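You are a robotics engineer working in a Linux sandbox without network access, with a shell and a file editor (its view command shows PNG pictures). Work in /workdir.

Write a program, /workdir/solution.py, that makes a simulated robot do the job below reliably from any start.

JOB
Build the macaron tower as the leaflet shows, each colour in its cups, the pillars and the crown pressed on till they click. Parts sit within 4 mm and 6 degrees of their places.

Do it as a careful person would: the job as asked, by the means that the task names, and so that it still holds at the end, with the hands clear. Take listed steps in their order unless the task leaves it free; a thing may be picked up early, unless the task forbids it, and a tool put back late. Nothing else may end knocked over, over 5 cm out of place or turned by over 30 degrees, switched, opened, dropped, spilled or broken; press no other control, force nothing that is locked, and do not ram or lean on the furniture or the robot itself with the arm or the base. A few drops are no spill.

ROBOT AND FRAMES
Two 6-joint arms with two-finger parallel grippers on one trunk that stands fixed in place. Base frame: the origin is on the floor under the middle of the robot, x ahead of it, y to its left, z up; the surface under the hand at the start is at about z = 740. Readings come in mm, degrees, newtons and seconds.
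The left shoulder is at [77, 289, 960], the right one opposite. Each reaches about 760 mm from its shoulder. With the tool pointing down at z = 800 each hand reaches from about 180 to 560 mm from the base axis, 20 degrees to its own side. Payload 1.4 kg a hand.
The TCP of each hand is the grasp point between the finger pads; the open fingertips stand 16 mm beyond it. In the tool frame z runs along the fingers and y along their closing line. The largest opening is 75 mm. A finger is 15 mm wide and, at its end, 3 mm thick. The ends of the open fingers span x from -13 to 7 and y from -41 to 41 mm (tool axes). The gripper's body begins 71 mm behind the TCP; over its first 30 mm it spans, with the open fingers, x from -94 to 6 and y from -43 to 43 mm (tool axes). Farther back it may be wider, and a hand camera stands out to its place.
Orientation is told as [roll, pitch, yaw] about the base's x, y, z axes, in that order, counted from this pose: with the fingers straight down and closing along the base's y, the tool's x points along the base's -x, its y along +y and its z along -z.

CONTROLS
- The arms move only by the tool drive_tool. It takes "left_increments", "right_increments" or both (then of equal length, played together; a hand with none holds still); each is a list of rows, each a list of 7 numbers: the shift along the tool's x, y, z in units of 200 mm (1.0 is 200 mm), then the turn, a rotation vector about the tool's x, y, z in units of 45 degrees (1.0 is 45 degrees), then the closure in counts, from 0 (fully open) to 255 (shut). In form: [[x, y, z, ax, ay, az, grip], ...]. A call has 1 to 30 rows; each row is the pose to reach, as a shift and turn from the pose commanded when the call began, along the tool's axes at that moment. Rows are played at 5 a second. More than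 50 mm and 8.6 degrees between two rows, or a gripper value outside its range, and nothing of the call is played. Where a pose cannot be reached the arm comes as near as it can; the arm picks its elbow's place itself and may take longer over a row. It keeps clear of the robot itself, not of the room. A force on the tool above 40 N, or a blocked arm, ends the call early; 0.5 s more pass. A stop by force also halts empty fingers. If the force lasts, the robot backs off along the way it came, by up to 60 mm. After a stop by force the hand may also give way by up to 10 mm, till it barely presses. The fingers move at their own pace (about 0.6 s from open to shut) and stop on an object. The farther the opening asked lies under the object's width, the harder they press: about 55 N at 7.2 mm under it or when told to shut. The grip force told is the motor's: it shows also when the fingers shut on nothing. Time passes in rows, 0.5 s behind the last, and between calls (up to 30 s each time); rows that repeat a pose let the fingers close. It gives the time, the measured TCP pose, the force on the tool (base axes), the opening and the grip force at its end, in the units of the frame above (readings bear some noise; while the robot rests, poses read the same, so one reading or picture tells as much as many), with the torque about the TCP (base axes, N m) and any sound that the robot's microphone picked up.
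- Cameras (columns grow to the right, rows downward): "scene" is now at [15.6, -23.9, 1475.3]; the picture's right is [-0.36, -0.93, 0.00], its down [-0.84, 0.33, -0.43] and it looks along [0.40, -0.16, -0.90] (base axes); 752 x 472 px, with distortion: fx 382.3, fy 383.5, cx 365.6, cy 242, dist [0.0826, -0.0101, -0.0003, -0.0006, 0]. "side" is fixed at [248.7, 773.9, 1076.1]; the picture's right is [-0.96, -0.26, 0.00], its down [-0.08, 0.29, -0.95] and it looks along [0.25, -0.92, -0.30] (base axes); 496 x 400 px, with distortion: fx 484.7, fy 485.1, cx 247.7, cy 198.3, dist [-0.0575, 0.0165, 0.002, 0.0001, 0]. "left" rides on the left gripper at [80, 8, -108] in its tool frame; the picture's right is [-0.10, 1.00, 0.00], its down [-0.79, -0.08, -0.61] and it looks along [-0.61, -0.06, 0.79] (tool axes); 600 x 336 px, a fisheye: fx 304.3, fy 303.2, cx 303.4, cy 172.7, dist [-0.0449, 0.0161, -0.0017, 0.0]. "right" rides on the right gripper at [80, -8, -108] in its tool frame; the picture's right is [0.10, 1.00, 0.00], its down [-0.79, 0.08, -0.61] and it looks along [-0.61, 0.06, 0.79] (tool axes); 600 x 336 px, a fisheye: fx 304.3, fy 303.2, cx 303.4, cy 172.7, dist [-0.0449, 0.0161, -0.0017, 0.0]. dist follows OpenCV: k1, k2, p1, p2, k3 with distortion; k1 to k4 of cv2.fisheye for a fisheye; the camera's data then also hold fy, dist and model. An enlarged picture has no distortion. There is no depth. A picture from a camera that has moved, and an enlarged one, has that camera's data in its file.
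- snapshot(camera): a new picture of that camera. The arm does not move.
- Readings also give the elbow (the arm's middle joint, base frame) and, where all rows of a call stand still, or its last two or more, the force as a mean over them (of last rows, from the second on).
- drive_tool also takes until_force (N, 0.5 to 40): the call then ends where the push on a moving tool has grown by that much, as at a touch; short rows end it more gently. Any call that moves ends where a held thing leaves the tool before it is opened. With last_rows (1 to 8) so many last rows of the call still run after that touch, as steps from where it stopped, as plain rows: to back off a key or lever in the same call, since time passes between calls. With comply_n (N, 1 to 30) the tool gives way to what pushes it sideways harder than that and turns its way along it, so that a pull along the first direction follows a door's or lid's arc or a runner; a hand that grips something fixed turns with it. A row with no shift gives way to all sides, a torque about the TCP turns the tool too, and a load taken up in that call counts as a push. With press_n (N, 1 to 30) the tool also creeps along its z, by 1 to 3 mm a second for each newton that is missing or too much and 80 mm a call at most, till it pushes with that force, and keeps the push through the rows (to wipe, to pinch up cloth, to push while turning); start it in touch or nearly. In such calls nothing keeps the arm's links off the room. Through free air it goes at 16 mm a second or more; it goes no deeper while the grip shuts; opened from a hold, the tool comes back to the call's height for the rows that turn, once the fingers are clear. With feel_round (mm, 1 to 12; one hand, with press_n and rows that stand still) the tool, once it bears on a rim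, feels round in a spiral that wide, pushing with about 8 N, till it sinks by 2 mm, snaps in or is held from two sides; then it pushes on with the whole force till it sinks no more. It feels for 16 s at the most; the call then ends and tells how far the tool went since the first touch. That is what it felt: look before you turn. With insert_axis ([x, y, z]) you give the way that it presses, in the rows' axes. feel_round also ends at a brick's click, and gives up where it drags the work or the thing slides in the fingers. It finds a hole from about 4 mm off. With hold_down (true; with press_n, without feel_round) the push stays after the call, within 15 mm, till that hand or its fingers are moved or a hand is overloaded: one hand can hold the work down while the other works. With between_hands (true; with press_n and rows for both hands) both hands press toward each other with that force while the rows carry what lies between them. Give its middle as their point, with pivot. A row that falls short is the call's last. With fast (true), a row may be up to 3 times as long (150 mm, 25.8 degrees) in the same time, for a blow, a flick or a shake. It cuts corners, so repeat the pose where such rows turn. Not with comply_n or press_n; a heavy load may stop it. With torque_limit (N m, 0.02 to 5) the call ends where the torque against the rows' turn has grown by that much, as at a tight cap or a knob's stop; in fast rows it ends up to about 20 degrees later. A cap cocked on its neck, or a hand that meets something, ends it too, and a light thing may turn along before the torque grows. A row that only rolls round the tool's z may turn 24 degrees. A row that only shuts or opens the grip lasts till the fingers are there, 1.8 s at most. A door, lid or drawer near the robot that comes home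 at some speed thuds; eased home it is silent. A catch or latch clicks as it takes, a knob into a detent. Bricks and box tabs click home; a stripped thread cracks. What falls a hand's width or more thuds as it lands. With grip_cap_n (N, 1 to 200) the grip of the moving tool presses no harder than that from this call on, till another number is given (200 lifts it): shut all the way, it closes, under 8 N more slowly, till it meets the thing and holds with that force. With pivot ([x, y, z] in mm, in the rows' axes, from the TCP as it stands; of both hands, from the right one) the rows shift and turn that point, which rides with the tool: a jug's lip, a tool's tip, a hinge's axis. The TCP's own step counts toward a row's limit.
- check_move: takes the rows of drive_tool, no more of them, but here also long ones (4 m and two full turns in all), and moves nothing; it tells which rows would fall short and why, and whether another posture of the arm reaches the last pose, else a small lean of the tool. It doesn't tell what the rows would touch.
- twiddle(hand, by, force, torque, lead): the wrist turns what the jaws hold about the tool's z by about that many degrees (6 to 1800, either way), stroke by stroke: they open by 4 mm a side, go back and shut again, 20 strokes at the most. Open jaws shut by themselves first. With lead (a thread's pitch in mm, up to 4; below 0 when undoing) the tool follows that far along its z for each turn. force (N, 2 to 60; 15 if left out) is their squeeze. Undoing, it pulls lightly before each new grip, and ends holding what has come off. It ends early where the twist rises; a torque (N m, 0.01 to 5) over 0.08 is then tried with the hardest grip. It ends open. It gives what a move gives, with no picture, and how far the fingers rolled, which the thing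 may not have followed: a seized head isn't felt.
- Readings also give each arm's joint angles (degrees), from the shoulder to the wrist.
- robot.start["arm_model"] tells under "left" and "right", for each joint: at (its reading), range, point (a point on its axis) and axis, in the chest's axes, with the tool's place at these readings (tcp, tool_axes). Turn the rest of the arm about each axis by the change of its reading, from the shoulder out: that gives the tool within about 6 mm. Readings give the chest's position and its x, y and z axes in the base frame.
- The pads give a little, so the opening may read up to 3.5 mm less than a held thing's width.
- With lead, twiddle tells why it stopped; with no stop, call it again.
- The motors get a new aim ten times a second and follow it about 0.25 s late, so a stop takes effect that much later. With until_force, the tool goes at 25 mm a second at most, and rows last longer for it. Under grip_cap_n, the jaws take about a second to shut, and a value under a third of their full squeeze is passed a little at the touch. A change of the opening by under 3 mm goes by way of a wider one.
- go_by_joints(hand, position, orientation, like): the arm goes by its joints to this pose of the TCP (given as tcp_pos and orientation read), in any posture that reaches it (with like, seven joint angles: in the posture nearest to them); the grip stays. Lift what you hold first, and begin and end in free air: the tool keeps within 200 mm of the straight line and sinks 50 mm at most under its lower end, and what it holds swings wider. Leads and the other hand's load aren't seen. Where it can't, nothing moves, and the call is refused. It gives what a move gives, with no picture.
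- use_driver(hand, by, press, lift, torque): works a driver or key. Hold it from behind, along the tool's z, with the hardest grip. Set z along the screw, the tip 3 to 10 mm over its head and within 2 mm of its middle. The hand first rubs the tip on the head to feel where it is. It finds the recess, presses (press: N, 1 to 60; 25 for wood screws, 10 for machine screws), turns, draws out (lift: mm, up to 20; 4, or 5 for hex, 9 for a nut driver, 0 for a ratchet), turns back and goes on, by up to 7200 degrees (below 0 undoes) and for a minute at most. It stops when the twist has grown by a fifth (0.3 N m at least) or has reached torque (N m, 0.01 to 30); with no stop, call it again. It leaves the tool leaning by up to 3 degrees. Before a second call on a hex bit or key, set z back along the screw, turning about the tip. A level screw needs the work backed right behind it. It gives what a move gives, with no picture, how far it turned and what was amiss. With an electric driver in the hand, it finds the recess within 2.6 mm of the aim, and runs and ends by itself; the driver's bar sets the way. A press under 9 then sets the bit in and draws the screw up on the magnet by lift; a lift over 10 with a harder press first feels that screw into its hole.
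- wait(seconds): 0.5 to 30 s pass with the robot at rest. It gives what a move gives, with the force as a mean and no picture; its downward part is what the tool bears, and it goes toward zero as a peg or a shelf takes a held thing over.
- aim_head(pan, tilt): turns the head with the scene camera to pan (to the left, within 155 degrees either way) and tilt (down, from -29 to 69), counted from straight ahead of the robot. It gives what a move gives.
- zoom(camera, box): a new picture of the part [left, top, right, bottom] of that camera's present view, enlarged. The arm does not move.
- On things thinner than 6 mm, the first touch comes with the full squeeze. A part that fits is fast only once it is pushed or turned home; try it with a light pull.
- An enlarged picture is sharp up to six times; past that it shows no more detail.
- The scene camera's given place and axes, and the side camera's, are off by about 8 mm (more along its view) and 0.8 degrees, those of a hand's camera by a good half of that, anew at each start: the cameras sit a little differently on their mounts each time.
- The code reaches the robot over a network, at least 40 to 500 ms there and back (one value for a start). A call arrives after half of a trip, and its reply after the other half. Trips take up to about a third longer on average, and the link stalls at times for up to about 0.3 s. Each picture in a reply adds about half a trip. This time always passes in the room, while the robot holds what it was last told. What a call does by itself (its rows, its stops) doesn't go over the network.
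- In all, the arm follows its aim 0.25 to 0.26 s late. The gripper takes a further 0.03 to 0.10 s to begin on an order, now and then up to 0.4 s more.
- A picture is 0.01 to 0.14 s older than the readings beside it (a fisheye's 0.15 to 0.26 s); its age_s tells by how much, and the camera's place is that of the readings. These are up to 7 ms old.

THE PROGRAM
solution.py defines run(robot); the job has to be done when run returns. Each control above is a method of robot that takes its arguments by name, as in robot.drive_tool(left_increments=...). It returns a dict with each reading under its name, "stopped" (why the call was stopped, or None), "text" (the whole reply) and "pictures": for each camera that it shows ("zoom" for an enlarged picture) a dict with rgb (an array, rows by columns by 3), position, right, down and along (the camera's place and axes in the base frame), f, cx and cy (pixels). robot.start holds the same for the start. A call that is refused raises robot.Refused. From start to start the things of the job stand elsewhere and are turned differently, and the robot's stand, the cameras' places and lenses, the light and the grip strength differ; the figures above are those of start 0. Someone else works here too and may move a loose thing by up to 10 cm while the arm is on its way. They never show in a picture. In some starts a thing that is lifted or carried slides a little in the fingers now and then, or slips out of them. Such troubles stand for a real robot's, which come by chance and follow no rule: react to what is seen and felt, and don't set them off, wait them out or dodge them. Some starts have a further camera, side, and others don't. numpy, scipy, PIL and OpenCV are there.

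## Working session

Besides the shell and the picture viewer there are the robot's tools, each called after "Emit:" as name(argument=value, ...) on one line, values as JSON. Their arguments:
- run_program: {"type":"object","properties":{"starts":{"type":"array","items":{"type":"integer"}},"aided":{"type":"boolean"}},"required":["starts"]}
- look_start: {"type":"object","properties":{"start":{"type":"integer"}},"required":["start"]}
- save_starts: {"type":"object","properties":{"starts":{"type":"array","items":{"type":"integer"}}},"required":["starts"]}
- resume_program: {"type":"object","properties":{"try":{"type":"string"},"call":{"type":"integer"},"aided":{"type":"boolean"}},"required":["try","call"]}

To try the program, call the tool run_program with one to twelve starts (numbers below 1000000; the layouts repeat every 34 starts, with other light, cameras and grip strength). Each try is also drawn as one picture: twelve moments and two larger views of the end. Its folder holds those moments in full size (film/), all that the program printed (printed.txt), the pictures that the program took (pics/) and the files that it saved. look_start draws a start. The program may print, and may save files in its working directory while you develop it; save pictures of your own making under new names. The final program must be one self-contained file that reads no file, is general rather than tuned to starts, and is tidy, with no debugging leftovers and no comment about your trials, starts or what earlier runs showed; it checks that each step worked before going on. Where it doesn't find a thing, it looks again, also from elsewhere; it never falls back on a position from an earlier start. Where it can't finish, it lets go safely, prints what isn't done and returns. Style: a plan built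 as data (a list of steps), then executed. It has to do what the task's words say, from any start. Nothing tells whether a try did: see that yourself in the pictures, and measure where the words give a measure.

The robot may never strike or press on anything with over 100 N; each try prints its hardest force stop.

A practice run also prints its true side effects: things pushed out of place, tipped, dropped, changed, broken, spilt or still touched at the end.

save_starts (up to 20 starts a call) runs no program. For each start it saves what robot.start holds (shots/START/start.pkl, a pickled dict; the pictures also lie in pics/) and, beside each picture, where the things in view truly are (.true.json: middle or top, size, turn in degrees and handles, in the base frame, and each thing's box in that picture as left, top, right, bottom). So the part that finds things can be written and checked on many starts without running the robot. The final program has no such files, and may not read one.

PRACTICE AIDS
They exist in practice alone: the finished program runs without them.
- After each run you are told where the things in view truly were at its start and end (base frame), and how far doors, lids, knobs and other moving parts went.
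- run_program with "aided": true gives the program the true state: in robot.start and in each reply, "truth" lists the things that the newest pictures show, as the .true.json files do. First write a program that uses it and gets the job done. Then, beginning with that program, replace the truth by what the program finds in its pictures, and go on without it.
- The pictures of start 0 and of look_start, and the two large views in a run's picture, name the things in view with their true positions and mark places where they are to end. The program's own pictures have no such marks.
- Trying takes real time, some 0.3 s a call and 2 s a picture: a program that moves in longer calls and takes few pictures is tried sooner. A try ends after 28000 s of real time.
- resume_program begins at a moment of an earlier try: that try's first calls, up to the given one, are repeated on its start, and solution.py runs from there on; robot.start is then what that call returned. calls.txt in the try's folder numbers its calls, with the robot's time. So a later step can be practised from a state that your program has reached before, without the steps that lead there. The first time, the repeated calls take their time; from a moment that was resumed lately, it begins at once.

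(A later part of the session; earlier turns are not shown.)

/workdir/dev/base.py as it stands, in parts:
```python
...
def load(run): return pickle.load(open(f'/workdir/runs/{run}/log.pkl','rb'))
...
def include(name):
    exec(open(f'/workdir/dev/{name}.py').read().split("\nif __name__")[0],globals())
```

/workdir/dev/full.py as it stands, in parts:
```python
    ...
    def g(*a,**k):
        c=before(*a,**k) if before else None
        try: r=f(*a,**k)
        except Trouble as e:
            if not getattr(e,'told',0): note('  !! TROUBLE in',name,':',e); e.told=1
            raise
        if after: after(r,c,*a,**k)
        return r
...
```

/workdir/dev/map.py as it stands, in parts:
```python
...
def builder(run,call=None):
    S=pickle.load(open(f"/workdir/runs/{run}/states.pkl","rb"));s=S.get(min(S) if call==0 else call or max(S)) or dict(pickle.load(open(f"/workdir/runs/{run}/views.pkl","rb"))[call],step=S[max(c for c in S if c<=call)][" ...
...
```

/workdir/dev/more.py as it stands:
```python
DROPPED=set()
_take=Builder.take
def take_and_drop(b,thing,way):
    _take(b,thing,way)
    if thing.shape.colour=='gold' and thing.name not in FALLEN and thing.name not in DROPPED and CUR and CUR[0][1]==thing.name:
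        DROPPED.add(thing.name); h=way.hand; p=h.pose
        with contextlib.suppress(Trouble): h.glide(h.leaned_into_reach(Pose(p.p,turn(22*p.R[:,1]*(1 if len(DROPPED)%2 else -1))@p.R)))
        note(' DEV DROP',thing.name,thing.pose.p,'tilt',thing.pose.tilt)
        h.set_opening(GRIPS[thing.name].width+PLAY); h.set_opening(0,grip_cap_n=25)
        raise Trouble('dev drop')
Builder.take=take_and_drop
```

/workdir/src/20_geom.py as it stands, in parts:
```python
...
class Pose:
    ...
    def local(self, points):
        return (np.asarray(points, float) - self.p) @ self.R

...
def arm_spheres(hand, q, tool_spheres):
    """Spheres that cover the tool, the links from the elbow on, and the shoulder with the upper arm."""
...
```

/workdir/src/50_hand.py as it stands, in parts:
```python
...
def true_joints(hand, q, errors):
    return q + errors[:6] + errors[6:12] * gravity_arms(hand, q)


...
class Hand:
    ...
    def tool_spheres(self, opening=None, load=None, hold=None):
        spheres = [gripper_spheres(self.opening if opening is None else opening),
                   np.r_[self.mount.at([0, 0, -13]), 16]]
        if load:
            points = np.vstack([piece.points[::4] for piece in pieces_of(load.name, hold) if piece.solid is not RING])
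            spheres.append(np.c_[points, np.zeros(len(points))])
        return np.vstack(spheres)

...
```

Emit:
run_program(starts=[193,227,261,295,170,172], aided=true)

```text
start 193: the program ran to its end; ended at 702 s after 283 calls; force stops 0; side effects: none; picture: runs/048_start193/film.png
truly, at the start (base frame, mm): tower base middle [375.0, -214.0, 762.0], turned 172.0 degrees; large tier middle [401.0, -583.0, 751.0], turned -91.0 degrees; small tier middle [587.0, -649.0, 751.0], turned -173.0 degrees; pink display macaron middle [547.0, -131.0, 753.0], turned -134.0 degrees; yellow display macaron middle [484.0, 134.0, 757.0], turned -169.0 degrees; pink display macaron middle [593.0, 211.0, 753.0], turned 48.0 degrees; yellow display macaron middle [355.0, 60.0, 757.0], turned -153.0 degrees; pink display macaron middle [734.0, -33.0, 753.0], turned -38.0 degrees; yellow display macaron middle [734.0, 116.0, 753.0], turned -123.0 degrees; green display macaron middle [634.0, 63.0, 757.0], turned 16.0 degrees; brown display macaron middle [550.0, 124.0, 757.0], turned -18.0 degrees; green display macaron middle [634.0, 133.0, 757.0], turned -95.0 degrees; brown display macaron middle [310.0, 202.0, 753.0], turned 14.0 degrees; purple display macaron middle [400.0, 200.0, 753.0], turned -96.0 degrees; purple display macaron middle [503.0, -38.0, 757.0], turned -33.0 degrees; purple display macaron middle [534.0, -237.0, 753.0], turned -14.0 degrees
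truly, at the end (base frame, mm): tower base middle [375.0, -214.0, 762.0], turned 172.0 degrees; large tier middle [401.0, -583.0, 751.0], turned -91.0 degrees; small tier middle [587.0, -649.0, 751.0], turned -173.0 degrees; pink display macaron middle [401.0, -277.0, 771.0], turned -68.0 degrees; yellow display macaron middle [350.0, -151.0, 771.0], turned 153.0 degrees; pink display macaron middle [417.0, -161.0, 771.0], turned 8.0 degrees; yellow display macaron middle [441.0, -224.0, 771.0], turned 167.0 degrees; pink display macaron middle [731.0, -19.0, 753.0], turned -36.0 degrees; yellow display macaron middle [734.0, 116.0, 753.0], turned -123.0 degrees; green display macaron middle [408.0, -3.0, 757.0], turned 1.0 degrees; brown display macaron middle [550.0, 124.0, 757.0], turned -18.0 degrees; green display macaron middle [634.0, 133.0, 757.0], turned -95.0 degrees; brown display macaron middle [310.0, 202.0, 753.0], turned 14.0 degrees; purple display macaron middle [400.0, 200.0, 753.0], turned -96.0 degrees; purple display macaron middle [503.0, -38.0, 757.0], turned -33.0 degrees; purple display macaron middle [534.0, -237.0, 753.0], turned -14.0 degrees
EXC Trouble('the pink is not where it was')
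calls 284 wall 1236 in robot 907

start 227: the program ran to its end; ended at 928 s after 229 calls; force stops 0; side effects: none; picture: runs/048_start227/film.png
truly, at the start (base frame, mm): tower base middle [375.0, -214.0, 762.0], turned 172.0 degrees; large tier middle [401.0, -583.0, 751.0], turned -91.0 degrees; small tier middle [587.0, -649.0, 751.0], turned -173.0 degrees; pink display macaron middle [547.0, -131.0, 753.0], turned -134.0 degrees; yellow display macaron middle [484.0, 134.0, 757.0], turned -169.0 degrees; pink display macaron middle [593.0, 211.0, 753.0], turned 48.0 degrees; yellow display macaron middle [355.0, 60.0, 757.0], turned -153.0 degrees; pink display macaron middle [734.0, -33.0, 753.0], turned -38.0 degrees; yellow display macaron middle [734.0, 116.0, 753.0], turned -123.0 degrees; green display macaron middle [634.0, 63.0, 757.0], turned 16.0 degrees; brown display macaron middle [550.0, 124.0, 757.0], turned -18.0 degrees; green display macaron middle [634.0, 133.0, 757.0], turned -95.0 degrees; brown display macaron middle [310.0, 202.0, 753.0], turned 14.0 degrees; purple display macaron middle [400.0, 200.0, 753.0], turned -96.0 degrees; purple display macaron middle [503.0, -38.0, 757.0], turned -33.0 degrees; purple display macaron middle [534.0, -237.0, 753.0], turned -14.0 degrees
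truly, at the end (base frame, mm): tower base middle [375.0, -214.0, 762.0], turned 172.0 degrees; large tier middle [401.0, -583.0, 751.0], turned -91.0 degrees; small tier middle [587.0, -649.0, 751.0], turned -173.0 degrees; pink display macaron middle [401.0, -277.0, 771.0], turned 127.0 degrees; yellow display macaron middle [349.0, -152.0, 771.0], turned 159.0 degrees; pink display macaron middle [417.0, -161.0, 771.0], turned 8.0 degrees; yellow display macaron middle [442.0, -223.0, 771.0], turned 169.0 degrees; pink display macaron middle [737.0, -12.0, 753.0], turned -39.0 degrees; yellow display macaron middle [734.0, 116.0, 753.0], turned -123.0 degrees; green display macaron middle [380.0, -7.0, 757.0], turned 1.0 degrees; brown display macaron middle [550.0, 124.0, 757.0], turned -18.0 degrees; green display macaron middle [634.0, 133.0, 757.0], turned -95.0 degrees; brown display macaron middle [310.0, 202.0, 753.0], turned 14.0 degrees; purple display macaron middle [400.0, 200.0, 753.0], turned -96.0 degrees; purple display macaron middle [503.0, -38.0, 757.0], turned -33.0 degrees; purple display macaron middle [534.0, -237.0, 753.0], turned -14.0 degrees
EXC Trouble('the pink is out of reach')
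calls 230 wall 2816 in robot 1078

start 261: the program ran to its end; ended at 1209 s after 276 calls; force stops 0; side effects: none; picture: runs/048_start261/film.png
truly, at the start (base frame, mm): tower base middle [375.0, -214.0, 762.0], turned 172.0 degrees; large tier middle [401.0, -583.0, 751.0], turned -91.0 degrees; small tier middle [587.0, -649.0, 751.0], turned -173.0 degrees; pink display macaron middle [547.0, -131.0, 753.0], turned -134.0 degrees; yellow display macaron middle [484.0, 134.0, 757.0], turned -169.0 degrees; pink display macaron middle [593.0, 211.0, 753.0], turned 48.0 degrees; yellow display macaron middle [355.0, 60.0, 757.0], turned -153.0 degrees; pink display macaron middle [734.0, -33.0, 753.0], turned -38.0 degrees; yellow display macaron middle [734.0, 116.0, 753.0], turned -123.0 degrees; green display macaron middle [634.0, 63.0, 757.0], turned 16.0 degrees; brown display macaron middle [550.0, 124.0, 757.0], turned -18.0 degrees; green display macaron middle [634.0, 133.0, 757.0], turned -95.0 degrees; brown display macaron middle [310.0, 202.0, 753.0], turned 14.0 degrees; purple display macaron middle [400.0, 200.0, 753.0], turned -96.0 degrees; purple display macaron middle [503.0, -38.0, 757.0], turned -33.0 degrees; purple display macaron middle [534.0, -237.0, 753.0], turned -14.0 degrees
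truly, at the end (base frame, mm): tower base middle [375.0, -214.0, 762.0], turned 172.0 degrees; large tier middle [401.0, -583.0, 751.0], turned -91.0 degrees; small tier middle [587.0, -649.0, 751.0], turned -173.0 degrees; pink display macaron middle [401.0, -277.0, 771.0], turned 112.0 degrees; yellow display macaron middle [350.0, -152.0, 771.0], turned 140.0 degrees; pink display macaron middle [416.0, -161.0, 771.0], turned -6.0 degrees; yellow display macaron middle [442.0, -223.0, 771.0], turned 168.0 degrees; pink display macaron middle [737.0, -11.0, 753.0], turned -24.0 degrees; yellow display macaron middle [734.0, 116.0, 753.0], turned -123.0 degrees; green display macaron middle [379.0, -5.0, 757.0], turned 1.0 degrees; brown display macaron middle [550.0, 124.0, 757.0], turned -18.0 degrees; green display macaron middle [634.0, 133.0, 757.0], turned -95.0 degrees; brown display macaron middle [310.0, 202.0, 753.0], turned 14.0 degrees; purple display macaron middle [400.0, 200.0, 753.0], turned -96.0 degrees; purple display macaron middle [503.0, -38.0, 757.0], turned -33.0 degrees; purple display macaron middle [534.0, -237.0, 753.0], turned -14.0 degrees
EXC Trouble('the pink is out of reach')
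calls 277 wall 3138 in robot 1240

start 295: the program ran to its end; ended at 1393 s after 303 calls; force stops 0; side effects: none; picture: runs/048_start295/film.png
truly, at the start (base frame, mm): tower base middle [375.0, -214.0, 762.0], turned 172.0 degrees; large tier middle [401.0, -583.0, 751.0], turned -91.0 degrees; small tier middle [587.0, -649.0, 751.0], turned -173.0 degrees; pink display macaron middle [547.0, -131.0, 753.0], turned -134.0 degrees; yellow display macaron middle [484.0, 134.0, 757.0], turned -169.0 degrees; pink display macaron middle [593.0, 211.0, 753.0], turned 48.0 degrees; yellow display macaron middle [355.0, 60.0, 757.0], turned -153.0 degrees; pink display macaron middle [734.0, -33.0, 753.0], turned -38.0 degrees; yellow display macaron middle [734.0, 116.0, 753.0], turned -123.0 degrees; green display macaron middle [634.0, 63.0, 757.0], turned 16.0 degrees; brown display macaron middle [550.0, 124.0, 757.0], turned -18.0 degrees; green display macaron middle [634.0, 133.0, 757.0], turned -95.0 degrees; brown display macaron middle [310.0, 202.0, 753.0], turned 14.0 degrees; purple display macaron middle [400.0, 200.0, 753.0], turned -96.0 degrees; purple display macaron middle [503.0, -38.0, 757.0], turned -33.0 degrees; purple display macaron middle [534.0, -237.0, 753.0], turned -14.0 degrees
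truly, at the end (base frame, mm): tower base middle [375.0, -214.0, 762.0], turned 172.0 degrees; large tier middle [401.0, -583.0, 751.0], turned -91.0 degrees; small tier middle [587.0, -649.0, 751.0], turned -173.0 degrees; pink display macaron middle [400.0, -278.0, 771.0], turned 112.0 degrees; yellow display macaron middle [350.0, -152.0, 771.0], turned 167.0 degrees; pink display macaron middle [416.0, -161.0, 771.0], turned 7.0 degrees; yellow display macaron middle [442.0, -223.0, 771.0], turned 168.0 degrees; pink display macaron middle [740.0, -4.0, 753.0], turned -26.0 degrees; yellow display macaron middle [734.0, 116.0, 753.0], turned -123.0 degrees; green display macaron middle [378.0, -4.0, 757.0], turned 1.0 degrees; brown display macaron middle [550.0, 124.0, 757.0], turned -18.0 degrees; green display macaron middle [634.0, 133.0, 757.0], turned -95.0 degrees; brown display macaron middle [310.0, 202.0, 753.0], turned 14.0 degrees; purple display macaron middle [400.0, 200.0, 753.0], turned -96.0 degrees; purple display macaron middle [503.0, -38.0, 757.0], turned -33.0 degrees; purple display macaron middle [534.0, -237.0, 753.0], turned -14.0 degrees
EXC Trouble('the pink is out of reach')
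calls 304 wall 3428 in robot 1528

start 170: the program ran to its end; ended at 759 s after 310 calls; force stops 0; side effects: none; picture: runs/048_start170/film.png
truly, at the start (base frame, mm): tower base middle [411.0, -205.0, 762.0], turned -93.0 degrees; large tier middle [350.0, -520.0, 751.0], turned -10.0 degrees; small tier middle [588.0, -599.0, 751.0], turned 65.0 degrees; pink display macaron middle [358.0, 138.0, 757.0], turned -20.0 degrees; yellow display macaron middle [569.0, 234.0, 753.0], turned 107.0 degrees; pink display macaron middle [660.0, 197.0, 753.0], turned 171.0 degrees; yellow display macaron middle [402.0, 30.0, 757.0], turned -178.0 degrees; pink display macaron middle [438.0, -53.0, 753.0], turned 47.0 degrees; yellow display macaron middle [687.0, 12.0, 753.0], turned -34.0 degrees; green display macaron middle [424.0, 90.0, 757.0], turned -164.0 degrees; brown display macaron middle [354.0, 276.0, 753.0], turned 60.0 degrees; green display macaron middle [675.0, 103.0, 753.0], turned -19.0 degrees; brown display macaron middle [264.0, -95.0, 753.0], turned 61.0 degrees; purple display macaron middle [271.0, 276.0, 753.0], turned 70.0 degrees; purple display macaron middle [534.0, 23.0, 757.0], turned 132.0 degrees; purple display macaron middle [536.0, 118.0, 757.0], turned 45.0 degrees
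truly, at the end (base frame, mm): tower base middle [411.0, -205.0, 762.0], turned -93.0 degrees; large tier middle [350.0, -520.0, 751.0], turned -10.0 degrees; small tier middle [588.0, -599.0, 751.0], turned 65.0 degrees; pink display macaron middle [470.0, -175.0, 771.0], turned -50.0 degrees; yellow display macaron middle [414.0, -138.0, 771.0], turned 122.0 degrees; pink display macaron middle [354.0, -169.0, 771.0], turned 117.0 degrees; yellow display macaron middle [467.0, -242.0, 771.0], turned 111.0 degrees; pink display macaron middle [407.0, -273.0, 771.0], turned 31.0 degrees; yellow display macaron middle [350.0, -235.0, 771.0], turned -94.0 degrees; green display macaron middle [424.0, 90.0, 757.0], turned -164.0 degrees; brown display macaron middle [354.0, 276.0, 753.0], turned 60.0 degrees; green display macaron middle [675.0, 103.0, 753.0], turned -19.0 degrees; brown display macaron middle [264.0, -95.0, 753.0], turned 61.0 degrees; purple display macaron middle [271.0, 276.0, 753.0], turned 70.0 degrees; purple display macaron middle [534.0, 23.0, 757.0], turned 132.0 degrees; purple display macaron middle [536.0, 118.0, 757.0], turned 45.0 degrees
EXC Trouble('the long pillar on its side is out of reach')
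calls 311 wall 1225 in robot 991

start 172: the program ran to its end; ended at 1343 s after 625 calls; force stops 0; side effects: none; picture: runs/048_start172/film.png
truly, at the start (base frame, mm): tower base middle [423.0, -188.0, 762.0], turned 90.0 degrees; large tier middle [323.0, -516.0, 751.0], turned -78.0 degrees; small tier middle [573.0, -545.0, 751.0], turned -47.0 degrees; pink display macaron middle [296.0, 150.0, 757.0], turned -17.0 degrees; yellow display macaron middle [368.0, 195.0, 757.0], turned 145.0 degrees; pink display macaron middle [555.0, 218.0, 757.0], turned -171.0 degrees; yellow display macaron middle [444.0, 306.0, 753.0], turned 26.0 degrees; pink display macaron middle [504.0, 148.0, 757.0], turned -109.0 degrees; yellow display macaron middle [348.0, 61.0, 757.0], turned 173.0 degrees; green display macaron middle [274.0, -129.0, 753.0], turned -132.0 degrees; brown display macaron middle [538.0, 74.0, 757.0], turned 97.0 degrees; green display macaron middle [532.0, 297.0, 753.0], turned -179.0 degrees; brown display macaron middle [343.0, -35.0, 753.0], turned 23.0 degrees; purple display macaron middle [296.0, 288.0, 753.0], turned -106.0 degrees; purple display macaron middle [666.0, 98.0, 753.0], turned -32.0 degrees; purple display macaron middle [475.0, -34.0, 753.0], turned 56.0 degrees
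truly, at the end (base frame, mm): tower base middle [423.0, -188.0, 762.0], turned 90.0 degrees; large tier middle [423.0, -188.0, 833.0], turned -1.0 degrees; small tier middle [423.0, -188.0, 891.0], turned 28.0 degrees; pink display macaron middle [423.0, -256.0, 771.0], turned -165.0 degrees; yellow display macaron middle [424.0, -120.0, 771.0], turned 116.0 degrees; pink display macaron middle [364.0, -154.0, 771.0], turned -170.0 degrees; yellow display macaron middle [364.0, -222.0, 771.0], turned -5.0 degrees; pink display macaron middle [482.0, -154.0, 771.0], turned -166.0 degrees; yellow display macaron middle [482.0, -223.0, 771.0], turned 174.0 degrees; green display macaron middle [459.0, -226.0, 840.0], turned -177.0 degrees; brown display macaron middle [385.0, -224.0, 840.0], turned -69.0 degrees; green display macaron middle [387.0, -151.0, 840.0], turned 135.0 degrees; brown display macaron middle [460.0, -152.0, 840.0], turned 8.0 degrees; purple display macaron middle [446.0, -152.0, 898.0], turned 86.0 degrees; purple display macaron middle [380.0, -186.0, 898.0], turned -94.0 degrees; purple display macaron middle [443.0, -226.0, 898.0], turned -138.0 degrees
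calls 626 wall 2388 in robot 2120
```

```bash
cd /workdir; cp bak/solution_047.py solution.py; for s in 193 227 261 295; do echo "== $s"; sed -n '/STEP 4 /,$p' runs/048_start$s/notes.txt | grep -E "DRAG|dragged|TROUBLE|located pink|SHORT" | sed 's/cost.*->/->/; s/  */ /g' | cut -c1-95 | head -24; done
```

```text
== 193
[124] DRAG pink [734.7 -44.4 738. ] right lean 62 -> [731. -16.7 738. ]
[128] located pink [4.8 0.2 0.3 0.1]
[134] located pink [-2.1 -1.3 0.7 0.4]
[134] dragged to [735.4 -29.7 739. ]
[147] SHORT [-7.4 6.1 -6.6]
[153] DRAG pink [735.4 -29.7 739. ] right lean 62 -> [728.1 -2.6 739. ]
[162] !! TROUBLE in locate : the pink is not where it was
[165] DRAG pink [733.7 -31.9 740. ] right lean 66 -> [719.7 -7.6 740. ]
[173] !! TROUBLE in locate : the pink is not where it was
[176] DRAG pink [732.5 -31.3 740. ] right lean 66 -> [718.5 -7.1 740. ]
[184] !! TROUBLE in locate : the pink is not where it was
[187] DRAG pink [732.9 -32. 740. ] right lean 66 -> [718.9 -7.8 740. ]
[195] !! TROUBLE in locate : the pink is not where it was
[198] DRAG pink [732.6 -32. 740. ] right lean 66 -> [718.6 -7.8 740. ]
[206] !! TROUBLE in locate : the pink is not where it was
[209] DRAG pink [731.8 -31.9 740. ] right lean 66 -> [714.8 -9.7 740. ]
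[217] !! TROUBLE in locate : the pink is not where it was
[220] DRAG pink [733.1 -31.3 740. ] right lean 66 -> [719.1 -7. 740. ]
[228] !! TROUBLE in locate : the pink is not where it was
[231] DRAG pink [733.1 -31.6 740. ] right lean 66 -> [719.1 -7.4 740. ]
[239] !! TROUBLE in locate : the pink is not where it was
[242] DRAG pink [733.1 -31.8 740. ] right lean 66 -> [719.1 -7.6 740. ]
[250] !! TROUBLE in locate : the pink is not where it was
[253] DRAG pink [732.5 -31.8 740. ] right lean 66 -> [718.5 -7.6 740. ]
== 227
[170] DRAG pink [735.8 -41.9 737.4] right lean 62 -> [735.8 -13.9 737.4]
[174] located pink [ 3.6 -1. -1. -0.2]
[181] located pink [2. 4.9 1.5 0. ]
[181] dragged to [741.4 -22. 737.9]
[184] located pink [ 4.8 -1.7 -0.4 0.2]
[184] !! TROUBLE in attempt : the pink is out of reach
[189] located pink [-2.5 -0.2 -1.3 0.2]
[189] !! TROUBLE in attempt : the pink is out of reach
[193] located pink [1.2 2.4 0.1 0.2]
[193] !! TROUBLE in attempt : the pink is out of reach
[197] located pink [-1.7 -2.6 -0.8 -0. ]
[197] !! TROUBLE in attempt : the pink is out of reach
[201] located pink [2. 3.2 0.5 0.3]
[201] !! TROUBLE in attempt : the pink is out of reach
[205] located pink [-1.8 -3.4 -0.2 -0.1]
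[205] !! TROUBLE in attempt : the pink is out of reach
[209] located pink [1.3 3.5 0.8 0.2]
[209] !! TROUBLE in attempt : the pink is out of reach
[213] located pink [-1.3 -3.1 -0.6 0.1]
[213] !! TROUBLE in attempt : the pink is out of reach
[217] located pink [1.3 2.9 0.2 0.1]
[217] !! TROUBLE in attempt : the pink is out of reach
[221] located pink [-1.7 -2.6 -0.5 -0.3]
[221] !! TROUBLE in attempt : the pink is out of reach
== 261
[143] SHORT [ -7. 2.5 -10.2]
[161] DRAG pink [735.4 -41.1 738.2] right lean 62 -> [731.8 -13.4 738.2]
[165] located pink [ 4.1 -2.7 -0.4 -0.1]
[175] located pink [ 0.9 -0.3 -0.3 -0. ]
[175] dragged to [738.3 -28.3 737.6]
[175] DRAG pink [738.3 -28.3 737.6] right lean 66 -> [734.7 -0.5 737.6]
[178] located pink [ 1.6 -1.5 0.3 -0. ]
[185] located pink [-6.8 5.6 0.2 -1.1]
[185] dragged to [731. -8.3 738. ]
[185] DRAG pink [731. -8.3 738. ] left lean 66 -> [713.9 13.9 738. ]
[191] located pink [ 8.1 -7.2 -3.2 -0.5]
[192] SHORT [ -7.8 3.9 -30.3]
[194] SHORT [ 3. -1.9 13.7]
[202] located pink [ 7.5 -8.5 0.2 0.4]
[202] dragged to [736.9 -11.3 735. ]
[202] DRAG pink [736.9 -11.3 735. ] left lean 66 -> [714.6 -28.4 735. ]
[205] located pink [ 3.9 -0.8 -1. 0.2]
[211] located pink [14.1 0.8 1.1 1.3]
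[211] dragged to [742.1 -21. 735.1]
[215] located pink [1.1 4.7 1.2 0.4]
[215] !! TROUBLE in attempt : the pink is out of reach
[217] DRAG pink [743.2 -16.4 736.3] left lean 66 -> [729.2 -40.6 736.3]
[222] located pink [ 2.6 -5.6 -2.4 -0.3]
[227] SHORT [ 3.2 -1. 10.4]
== 295
[149] SHORT [ -2.2 0.9 -14.5]
[154] SHORT [-6.5 5.8 -5.5]
[160] DRAG pink [735.5 -44.6 738.6] right lean 62 -> [728.3 -17.5 738.6]
[164] located pink [ 4.5 -1.1 -1.1 0.1]
[171] located pink [-2.7 2.5 2.5 -0.5]
[171] dragged to [733.2 -27.7 740. ]
[171] DRAG pink [733.2 -27.7 740. ] right lean 66 -> [733.2 0.3 740. ]
[177] located pink [ 3.1 -3.6 -2. 0.4]
[185] located pink [-0.7 7.2 1.7 -1.1]
[185] dragged to [735.6 -8.1 739.7]
[185] DRAG pink [735.6 -8.1 739.7] left lean 66 -> [721.6 16.2 739.7]
[191] located pink [ 5. -7.5 -3.2 0.8]
[192] SHORT [ -8.2 4.6 -32. ]
[197] SHORT [ 1.5 1. 12. ]
[202] located pink [ 6.7 -9.4 -0.1 -0.2]
[202] dragged to [739.3 -11.2 736.4]
[202] DRAG pink [739.3 -11.2 736.4] left lean 66 -> [739.3 16.8 736.4]
[205] located pink [ 1.7 -4.6 -0.2 0.2]
[209] SHORT [ -3.3 3.1 -13.9]
[214] located pink [ 0.2 -11.3 -0.3 -0.2]
[214] dragged to [741.1 -11.1 735.9]
[214] DRAG pink [741.1 -11.1 735.9] left lean 66 -> [744.8 16.7 735.9]
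[217] located pink [ 0.4 -4.6 -0.1 -0.1]
[223] located pink [ 3.3 -11. 1. -0.6]
```

```bash
cd /workdir; for s in 170 172; do echo "== $s"; sed -n '/STEP 6 /,$p' runs/048_start$s/notes.txt | grep -E "DEV|TROUBLE|take .*(pillar|crown)|located .*(pillar|crown)|SEARCH|FINISHED|snap" | sed 's/  */ /g' | cut -c1-130 | head -42; done
```

```text
== 170
[178] take long pillar [ 229.2 -237.8 740.3] right lean 0 cost 0.6 -> [ 404.3 -197.8 772.9]
[181] located long pillar [ 2.2 1.3 1.1 -0.1]
[188] DEV DROP long pillar [ 217.5 -247.6 822. ] tilt 21.95177569125751
[190] !! TROUBLE in attempt : dev drop
[191] SEARCH ['long pillar']
[193] take long pillar on its side [ 222.4 -236.1 740. ] right lean 15 cost 27.5 -> [ 439. -652. 740.]
[195] located long pillar on its side [ 1.4 0.4 1. -0.1]
[206] take long pillar on its side [ 438.8 -651.7 741.8] right lean 50 cost 14.4 -> [ 283.7 -652. 769. ]
[209] located long pillar on its side [-1.1 2.2 1.4 -0.4]
[221] take long pillar [ 275. -654.3 749.2] right lean 0 cost 1.3 -> [ 404.3 -197.8 772.9]
[225] located long pillar [ 0.6 2.8 -0.3 0. ]
[232] !! TROUBLE in follow : the right hand was stopped: stopped in row 1 (right hand): the held thing left the tool; the commande
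[233] SEARCH ['long pillar']
[235] take long pillar on its side [ 306.6 -645.1 740. ] right lean 0 cost 21.5 -> [ 271. -652. 740.]
[238] located long pillar on its side [-2.2 0.4 2.8 -0.9]
[241] !! TROUBLE in follow : the right hand was stopped: stopped in row 4 (right hand): the arm was blocked; the commanded pose is
[241] take long pillar on its side [ 304.4 -644.7 742.8] right lean 28 cost 30.8 -> [ 271. -652. 740.]
[244] located long pillar on its side [3. 3.2 0.7 0.3]
[263] take long pillar on its side [ 274.8 -655.2 746.8] right lean 36 cost 10.6 -> [ 336. -661. 769.]
[264] located long pillar on its side [ 1.2 -0.7 -1.2 0.6]
[267] !! TROUBLE in follow : the right hand was stopped: stopped in row 5 (right hand): the arm was blocked; the commanded pose is
[267] take long pillar on its side [ 276. -655.9 745.6] right lean 50 cost 12.3 -> [ 255.3 -592.7 769. ]
[270] located long pillar on its side [-1.2 0.5 -0.5 -0.5]
[273] !! TROUBLE in follow : the right hand was stopped: stopped in row 6 (right hand): the arm was blocked; the commanded pose is
[273] take long pillar on its side [ 274.8 -655.4 745.1] right lean 50 cost 26.6 -> [ 255.3 -592.7 769. ]
[275] located long pillar on its side [-0.6 -0.4 0.6 -0.1]
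[277] !! TROUBLE in follow : something holds the right hand back
[280] !! TROUBLE in follow : the right hand was stopped: stopped in row 6 (right hand): the arm was blocked; the commanded pose is
[280] take long pillar on its side [ 274.2 -655.8 745.7] right lean 36 cost 26.8 -> [ 336. -661. 769.]
[283] located long pillar on its side [ 0.9 -0.3 -1. 0.5]
[286] !! TROUBLE in follow : the right hand was stopped: stopped in row 4 (right hand): the arm was blocked; the commanded pose is
[287] take long pillar on its side [ 275.1 -656. 744.7] right lean 36 cost 43.2 -> [ 336. -661. 769.]
[290] !! TROUBLE in follow : the right hand was stopped: stopped in row 4 (right hand): the arm was blocked (forearm on something 
[290] take long pillar on its side [ 275.1 -656. 744.7] right lean 15 cost 11.5 -> [ 271. -652. 740.]
[293] located long pillar on its side [ 2.8 1.4 -0.5 -0.1]
[296] !! TROUBLE in follow : the right hand was stopped: stopped in row 6 (right hand): the arm was blocked; the commanded pose is
[297] take long pillar on its side [ 277.9 -654.6 744.2] right lean 15 cost 11.5 -> [ 271. -652. 740.]
[299] located long pillar on its side [-2.3 -0.4 -0.1 -0.5]
[302] !! TROUBLE in follow : the right hand was stopped: stopped in row 5 (right hand): the arm was blocked; the commanded pose is
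[303] take long pillar on its side [ 275.6 -655. 744.1] right lean 15 cost 11.5 -> [ 271. -652. 740.]
[305] located long pillar on its side [0. 0.1 0.3 0.1]
[308] !! TROUBLE in follow : the right hand was stopped: stopped in row 4 (right hand): the arm was blocked; the commanded pose is
== 172
[190] take long pillar [ 303.1 -366.7 740.2] right lean 0 cost 0.2 -> [ 415.8 -187.4 772.6]
[193] located long pillar [-0.7 0.4 0.5 0.5]
[198] DEV DROP long pillar [ 285.1 -363.7 821.9] tilt 21.8520429293153
[200] !! TROUBLE in attempt : dev drop
[201] SEARCH ['long pillar']
[216] take long pillar on its side [ 278.4 -423. 740. ] right lean 30 cost 41.4 -> [333.4 115. 773. ]
[219] located long pillar on its side [ 8.9 70.3 0.1 25.4]
[219] !! TROUBLE in take : the long pillar on its side has been moved
[219] take short pillar [ 358.2 -372.9 740. ] right lean 0 cost 0.3 -> [ 411. -428. 740.]
[221] located short pillar [-0.4 0.9 -0. 0.1]
[234] take long pillar on its side [ 287.3 -352.7 740.1] right lean 0 cost 23.6 -> [ 299. -400. 740.]
[236] located long pillar on its side [-0.4 -0.4 0.6 -0.3]
[248] take long pillar on its side [ 297. -401.3 742.5] right lean 50 cost 11.2 -> [ 295.7 -331.7 769. ]
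[252] located long pillar on its side [0.1 0. 0.9 0.2]
[264] take long pillar [ 298.3 -344.5 744.6] right lean 0 cost 0.2 -> [ 415.8 -187.4 772.6]
[266] located long pillar [-0.6 0.3 -0.4 0.3]
[276] >> {} heard: snap at [ 414.7 -186.5 819.1] F [ 0.9 -1.4 4.9]
[388] take short pillar [ 410.8 -427.4 739.9] right lean 0 cost 0.9 -> [ 416.3 -188.3 846.6]
[391] located short pillar [-0.8 -1.5 0. 0.1]
[397] DEV DROP short pillar [ 419.7 -432.2 818.7] tilt 21.545842671216835
[399] !! TROUBLE in attempt : dev drop
[400] SEARCH ['short pillar']
[402] take short pillar on its side [ 450.7 -441.1 740. ] right lean 30 cost 25.8 -> [ 411. -484. 740.]
[404] located short pillar on its side [-2.3 -0.1 -0. -0.3]
[416] take short pillar on its side [ 411.1 -483.8 742. ] right lean 50 cost 12.6 -> [ 414.3 -415.7 769. ]
[420] located short pillar on its side [ 2.6 0.9 0.8 -0.2]
[435] take short pillar [ 412.4 -428.2 743.2] right lean 0 cost 1.0 -> [ 416.3 -188.3 846.6]
[438] located short pillar [ 0.5 0.5 -0.8 0.1]
[449] >> {} heard: snap at [ 416.7 -185.1 876.1] F [ 2.1 -0.6 6.5]
[560] take crown [ 474.3 -361.4 738.5] right lean 10 cost 3.5 -> [ 418. -187.6 904.3]
[563] located crown [ -7.5 -18.5 -0.3 1.2]
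[563] !! TROUBLE in take : the crown has been moved
[563] take crown [ 466.8 -379.9 738.2] right lean 10 cost 3.6 -> [ 418. -187.6 904.3]
[565] located crown [ 0.1 -1.6 0.2 -0.1]
[570] DEV DROP crown [ 448.6 -376.5 784.2] tilt 22.32584399776724
[572] !! TROUBLE in attempt : dev drop
[574] SEARCH ['crown']
[576] take crown on its side [ 396.4 -359.8 740. ] right lean 45 cost 1.2 -> [ 304.6 -394. 772.5]
[579] located crown on its side [-2.7 0.5 1.7 1.2]
[590] take crown [ 325.8 -400.1 741.9] right lean 10 cost 3.5 -> [ 418. -187.6 904.3]
[591] located crown [-0.3 -1.2 -0.6 -0.1]
[604] >> {} heard: snap at [ 416.3 -187.8 947.5] F [2.4 0.7 7.6]
```

```bash
cd /workdir; sed -n '/^\[206\] *take/,/^\[245\]/p' runs/048_start170/notes.txt | grep -v -E "settled|jaw" | sed 's/  */ /g' | cut -c1-210; grep -h "forearm" runs/048_start170/notes.txt | cut -c1-260; python3 - <<'E'
import pickle,cv2,numpy as np,glob
log=pickle.load(open('/workdir/runs/048_start170/log.pkl','rb'))
for c in (229,230,231,241,267,290): print(c,log[c]['r']['right_tcp_pos'],log[c]['r']['right_joint angles'],log[c]['r']['right_elbow'],log[c]['r']['right_contact_force'])
f=sorted(glob.glob('/workdir/runs/048_start170/film/*.png')); print([x[-11:] for x in f])
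ims=[cv2.imread(x) for x in f[-3:]]
ps=[cv2.resize(cv2.imdecode(np.frombuffer(list(log[c]['r']['pictures'].values())[0]['rgb'],'u1'),1)[...,::-1],(640,358)) for c in (225,238,264)]
cv2.imwrite('/workdir/dev/t.png',np.vstack([np.hstack(ims),np.hstack(ps)]))
S=pickle.load(open('/workdir/runs/048_start170/states.pkl','rb')); s=S[max(S)]; print(s['furn'][2],s['half'])
E
```

```text
[206] take long pillar on its side [ 438.8 -651.7 741.8] right lean 50 cost 14.4 -> [ 283.7 -652. 769. ]
[209] located long pillar on its side [-1.1 2.2 1.4 -0.4]
[211] touch [-1.4 -0.1 -1.8 -0.1 0.3 -0.1] F [-1. -0.4 -0.1]
[213] held w 24.3 off [-2. 0. 1.6]
[217] load [ 0.2 0.2 -0.3 -0. -0.4 -0.3]
[219] touch [ 3.1 -0.7 10.9 -0.7 -2.3 0.5] F [-1.6 0.8 5.2]
[221] take long pillar [ 275. -654.3 749.2] right lean 0 cost 1.3 -> [ 404.3 -197.8 772.9]
[223] >> {} the right forearm leant on something, up to 8 N at [ 269.1 -644.6 917.7] F [-0.7 0.7 0.6]
[225] located long pillar [ 0.6 2.8 -0.3 0. ]
[227] touch [-0. 0.1 -0.3 0.1 -0.1 0. ] F [-1.1 -0.4 1.5]
[229] held w 0.0 off [-0.8 -0.2 0.2]
[230] >> {} stopped in row 1 (right hand): the held thing left the tool; the commanded pose is now the measured one at [ 275. -650.1 873.8] F [-0.1 0.3 -0.5]
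[232] !! TROUBLE in follow : the right hand was stopped: stopped in row 1 (right hand): the held thing left the tool; the commanded pose is now the measured one
[233] SEARCH ['long pillar']
[235] take long pillar on its side [ 306.6 -645.1 740. ] right lean 0 cost 21.5 -> [ 271. -652. 740.]
[238] located long pillar on its side [-2.2 0.4 2.8 -0.9]
[239] >> {} the right forearm leant on something, up to 13 N stops so far: 1 stopped in row 4 (right hand): the arm was blocked; the commanded pose is now the measured one at [ 308.2 -644.7 801.8] F [-0.7 0.5 -
[241] >> {} stops so far: 1 at [ 309.1 -644.1 801.8] F [0.7 0.3 0. ]
[241] !! TROUBLE in follow : the right hand was stopped: stopped in row 4 (right hand): the arm was blocked; the commanded pose is now the measured one
[241] take long pillar on its side [ 304.4 -644.7 742.8] right lean 28 cost 30.8 -> [ 271. -652. 740.]
[242] >> {} stops so far: 1 at [ 285.7 -591.8 821.8] F [-0.7 0.1 0.7]
[243] >> {} stops so far: 1 at [ 308.6 -643.9 806.8] F [-3. 1.7 1.5]
[244] located long pillar on its side [3. 3.2 0.7 0.3]
[245] >> {} stops so far: 1 at [ 310.5 -640.6 770.4] F [-1.6 0.7 0.3]
[223]   >> {} the right forearm leant on something, up to 8 N at [ 269.1 -644.6  917.7] F [-0.7  0.7  0.6]
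[239]   >> {} the right forearm leant on something, up to 13 N stops so far: 1 stopped in row 4 (right hand): the arm was blocked; the commanded pose is now the measured one at [ 308.2 -644.7  801.8] F [-0.7  0.5 -0.1]
[263]   >> {} the right forearm leant on something, up to 4 N stops so far: 1 at [ 269.  -654.   809.7] F [-0.1 -1.2 -2.8]
[265]   >> {} the right forearm leant on something, up to 17 N stops so far: 2 stopped in row 5 (right hand): the arm was blocked; the commanded pose is now the measured one at [ 274.  -651.1  812.2] F [ 0.  -0.7 -0.8]
[269]   >> {} the right forearm leant on something, up to 12 N stops so far: 2 at [ 266.7 -652.3  813. ] F [-0.8  6.1  1.4]
[271]   >> {} the right forearm leant on something, up to 35 N stops so far: 3 stopped in row 6 (right hand): the arm was blocked; the commanded pose is now the measured one at [ 270.2 -667.9  804.5] F [0.  1.8 0.2]
[274]   >> {} the right forearm leant on something, up to 10 N stops so far: 3 at [ 266.7 -652.9  810. ] F [-0.5  1.5 -1.6]
[276]   >> {} the right forearm leant on something, up to 32 N hardest press of base, trunk or arm so far: 31 N stops so far: 3 at [ 270.  -668.6  797.8] F [-1.7  9.6  6.2]
[277]   >> {} the right forearm leant on something, up to 33 N hardest press of base, trunk or arm so far: 31 N stops so far: 3 at [ 270.6 -667.1  798.6] F [-0.7  1.8  0.4]
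[278]   >> {} the right forearm leant on something, up to 11 N hardest press of base, trunk or arm so far: 31 N stops so far: 4 stopped in row 6 (right hand): the arm was blocked; the commanded pose is now the measured one at [ 267.9 -659.6  826.9] F [ 0.5 -1.
[282]   >> {} the right forearm leant on something, up to 6 N hardest press of base, trunk or arm so far: 31 N stops so far: 4 at [ 266.7 -655.1  812.1] F [-0.5  3.6  1.8]
[284]   >> {} the right forearm leant on something, up to 23 N hardest press of base, trunk or arm so far: 31 N stops so far: 5 stopped in row 4 (right hand): the arm was blocked; the commanded pose is now the measured one at [ 266.8 -653.9  809. ] F [-0.8  1.
[287]   >> {} the right forearm leant on something, up to 5 N hardest press of base, trunk or arm so far: 31 N stops so far: 5 at [ 266.1 -650.2  850.7] F [ 0.4  0.8 -1.8]
[288]   >> {} the right forearm leant on something, up to 24 N hardest press of base, trunk or arm so far: 31 N stops so far: 6 stopped in row 4 (right hand): the arm was blocked (forearm on something outside); the commanded pose is now the measured one at [ 2
[290]   !! TROUBLE in follow : the right hand was stopped: stopped in row 4 (right hand): the arm was blocked (forearm on something outside); the commanded pose is now the measured one
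[292]   >> {} the right forearm leant on something, up to 12 N hardest press of base, trunk or arm so far: 31 N stops so far: 6 at [ 268.1 -648.5  812.8] F [-3.5  3.9  0.8]
[294]   >> {} the right forearm leant on something, up to 26 N hardest press of base, trunk or arm so far: 31 N stops so far: 7 stopped in row 6 (right hand): the arm was blocked; the commanded pose is now the measured one at [ 276.8 -652.9  788.5] F [ 0.9  0.
[297]   >> {} the right forearm leant on something, up to 10 N hardest press of base, trunk or arm so far: 31 N stops so far: 7 at [ 275.6 -648.8  827.9] F [ 0.   0.1 -1.6]
[298]   >> {} the right forearm leant on something, up to 10 N hardest press of base, trunk or arm so far: 31 N stops so far: 7 at [ 280.  -658.9  817.2] F [-0.8  0.7  0.8]
[300]   >> {} the right forearm leant on something, up to 14 N hardest press of base, trunk or arm so far: 31 N stops so far: 8 stopped in row 5 (right hand): the arm was blocked; the commanded pose is now the measured one at [ 277.1 -657.6  787.3] F [0.1 0.3 
[304]   >> {} the right forearm leant on something, up to 11 N hardest press of base, trunk or arm so far: 31 N stops so far: 8 at [ 272.6 -656.3  813.9] F [-0.2  1.2  1.3]
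[306]   >> {} the right forearm leant on something, up to 15 N hardest press of base, trunk or arm so far: 31 N stops so far: 9 stopped in row 4 (right hand): the arm was blocked; the commanded pose is now the measured one at [ 273.7 -657.3  805. ] F [0.2 0.1 
229 [269.1, -651.7, 871.6] [-52.7, 37.5, 0.0, 79.9, 63.0, 92.3, -66.1] [171.0, -442.1, 1169.9] [0.1, 0.2, -0.6]
230 [269.4, -651.7, 871.8] [-52.6, 37.5, 0.0, 79.9, 63.0, 92.3, -66.0] [170.2, -441.3, 1171.8] [-0.1, 0.3, -0.5]
231 [269.4, -651.7, 871.9] [-52.6, 37.5, 0.0, 79.9, 63.0, 92.3, -66.0] [170.2, -441.3, 1171.8] [0.4, -0.1, -0.1]
241 [304.9, -646.3, 795.7] [-59.4, 39.9, 0.0, 93.5, 46.7, 92.4, 109.4] [154.2, -464.0, 1161.0] [0.7, 0.3, 0.0]
267 [274.2, -652.0, 802.1] [-76.0, 36.3, 0.0, 113.3, 21.9, 58.4, 107.0] [103.4, -470.3, 1171.2] [-0.7, -0.4, 0.1]
290 [267.0, -652.9, 837.8] [-77.3, 30.8, 0.0, 112.5, 28.4, 57.7, 106.5] [94.0, -450.0, 1187.6] [-0.1, 0.4, -0.1]
['m/00_0s.png', '/01_31s.png', '/02_60s.png', '/03_89s.png', '04_148s.png', '05_188s.png', '06_250s.png', '07_313s.png', '08_394s.png', '09_490s.png', '10_617s.png', '11_759s.png']
(array([ 453.9319458 , -190.79022217,  740.        ]), array([[ 0.99983171, -0.01834554,  0.        ],
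       [ 0.01834554,  0.99983171,  0.        ],
       [ 0.        ,  0.        ,  1.        ]])) [283.71374512 547.394104  ]
```

View /workdir/dev/t.png

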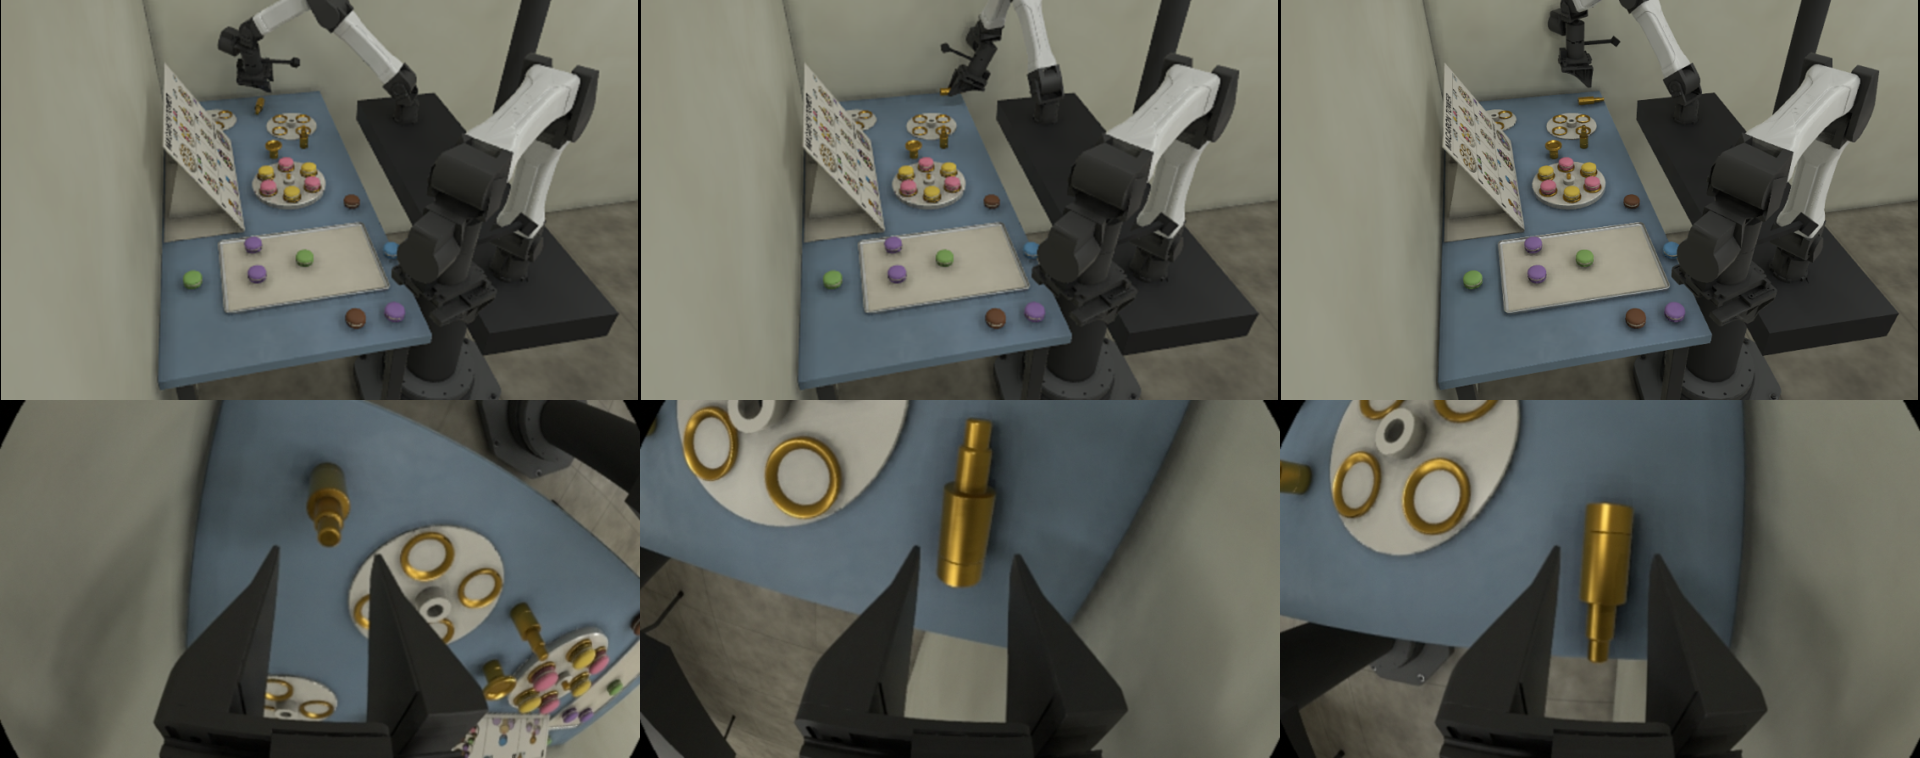

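```bash
cd /workdir; cp bak/src_12/*.py src/; : > dev/more.py; grep -l "leant" runs/03[0-9]_*/notes.txt runs/04*/notes.txt | while read f; do echo "$f $(grep -c leant $f) $(grep leant $f | head -2 | sed 's/  */ /g' | cut -c1-135 | tr '\n' '|')"; done; cat > dev/c.py <<'E'
exec(open('/workdir/dev/base.py').read());include('map')
from multiprocessing import Pool
import os
np.set_printoptions(precision=0)
def job(run):
    try: b,s=builder(run); log=load(run)
    except Exception as e: return ''
    h=b.hands[0]; r=b.room; free=[];hit=[]
    sph=h.tool_spheres(55)
    for i,e in enumerate(log):
        q=e['r'].get('right_joint angles')
        if q is None or e['c']!='drive_tool' or 'right_increments' not in e['k']: continue
        q=np.array(q)[[0,1,3,4,5,6]]
        S=np.vstack(arm_spheres('right',true_joints('right',q,h.errors),sph)[:2])+np.r_[h.errors[12:15],0]
        L=r.table.local(S[:,:3]); g=r.table_half[1]+L[:,1]-S[:,3]; k=g.argmin()
        (hit if 'leant' in e['r']['text'] else free).append((round(g[k]),i,int(k-len(sph)),round(S[k,0])))
    return f'{run} half {r.table_half} free {sorted(free)[:2]} hit {[x[0] for x in sorted(hit)]}'
runs=[os.path.basename(d) for d in sorted(glob.glob('/workdir/runs/037_*')+glob.glob('/workdir/runs/045_*')+glob.glob('/workdir/runs/048_start17*'))]
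with Pool(2) as p:
    for r in p.imap(job,runs): print(r,flush=True)
E
timeout 200 python3 dev/c.py | cut -c1-190
```

```text
runs/045_start142/notes.txt 2 [223] >> {} the right forearm leant on something, up to 9 N at [ 495.7 -525.1 863.8] F [2. 0.3 0.8]|[225] >> {} the right forearm leant on something, up to 10 N stops so far: 1 stopped in row 7 (right hand): the arm was blocked; the co|
runs/048_start170/notes.txt 21 [223] >> {} the right forearm leant on something, up to 8 N at [ 269.1 -644.6 917.7] F [-0.7 0.7 0.6]|[239] >> {} the right forearm leant on something, up to 13 N stops so far: 1 stopped in row 4 (right hand): the arm was blocked; the co|
037_start11 half [274. 545.] free [(7, 369, 8, 503), (8, 374, 8, 500)] hit []
037_start14 half [262. 542.] free [(185, 22, -19, 461), (203, 20, 8, 388)] hit []
037_start16 half [279. 547.] free [(20, 525, -19, 653), (20, 526, -19, 653)] hit []
037_start21 half [271. 546.] free [(60, 215, -1, 346), (63, 219, -1, 342)] hit []
037_start23 half [271. 549.] free [(198, 21, -19, 464), (217, 19, 8, 394)] hit []
037_start26 half [270. 544.] free [(55, 375, -50, 540), (56, 373, -50, 542)] hit []
037_start28 half [270. 546.] free [(76, 251, 8, 480), (77, 255, 8, 482)] hit []
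037_start29 half [274. 542.] free [(34, 23, -19, 446), (55, 21, 8, 373)] hit []
037_start30 half [269. 545.] free [(13, 219, 8, 404), (14, 217, 8, 406)] hit []
037_start32 half [272. 548.] free [(52, 284, 8, 473), (53, 287, 8, 470)] hit []
037_start33 half [279. 543.] free [(5, 294, 8, 430), (5, 299, 8, 428)] hit []
037_start6 half [274. 544.] free [(9, 256, -1, 465), (10, 255, -1, 463)] hit []
045_start110 half [271. 551.] free [(28, 203, 8, 406), (29, 209, 8, 401)] hit []
045_start141 half [271. 544.] free [(83, 374, -19, 598), (85, 376, -19, 593)] hit []
045_start142 half [273. 548.] free [(-7, 227, 8, 545), (-7, 228, 8, 546)] hit [-9, -8]
045_start146 half [268. 544.] free [(49, 348, 8, 442), (50, 352, 8, 443)] hit []
045_start147 half [275. 546.] free [(9, 292, 8, 498), (10, 297, 8, 496)] hit []
045_start150 half [260. 544.] free [(21, 387, -1, 402), (21, 390, -1, 403)] hit []
045_start152 half [276. 545.] free [(16, 905, -1, 352), (17, 751, -1, 354)] hit []
045_start153 half [272. 545.] free [(51, 350, 8, 487), (52, 356, 8, 483)] hit []
045_start154 half [268. 546.] free [(62, 181, 8, 406), (62, 182, 8, 405)] hit []
045_start159 half [267. 548.] free [(196, 21, -19, 466), (212, 19, 8, 394)] hit []
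045_start160 half [276. 544.] free [(79, 425, -19, 658), (80, 423, -19, 657)] hit []
045_start167 half [269. 542.] free [(33, 228, 8, 371), (34, 232, 8, 371)] hit []
048_start170 half [284. 547.] free [(-26, 215, 8, 140), (-25, 221, 8, 142)] hit [-26, -25, -25, -25, -24, -24, -22, -22, -21, -20, -20, -20, -20, -20, -20, -20, -20, -19, -19, -19, -10]
048_start172 half [270. 543.] free [(1, 284, 8, 441), (2, 283, 8, 441)] hit []
```

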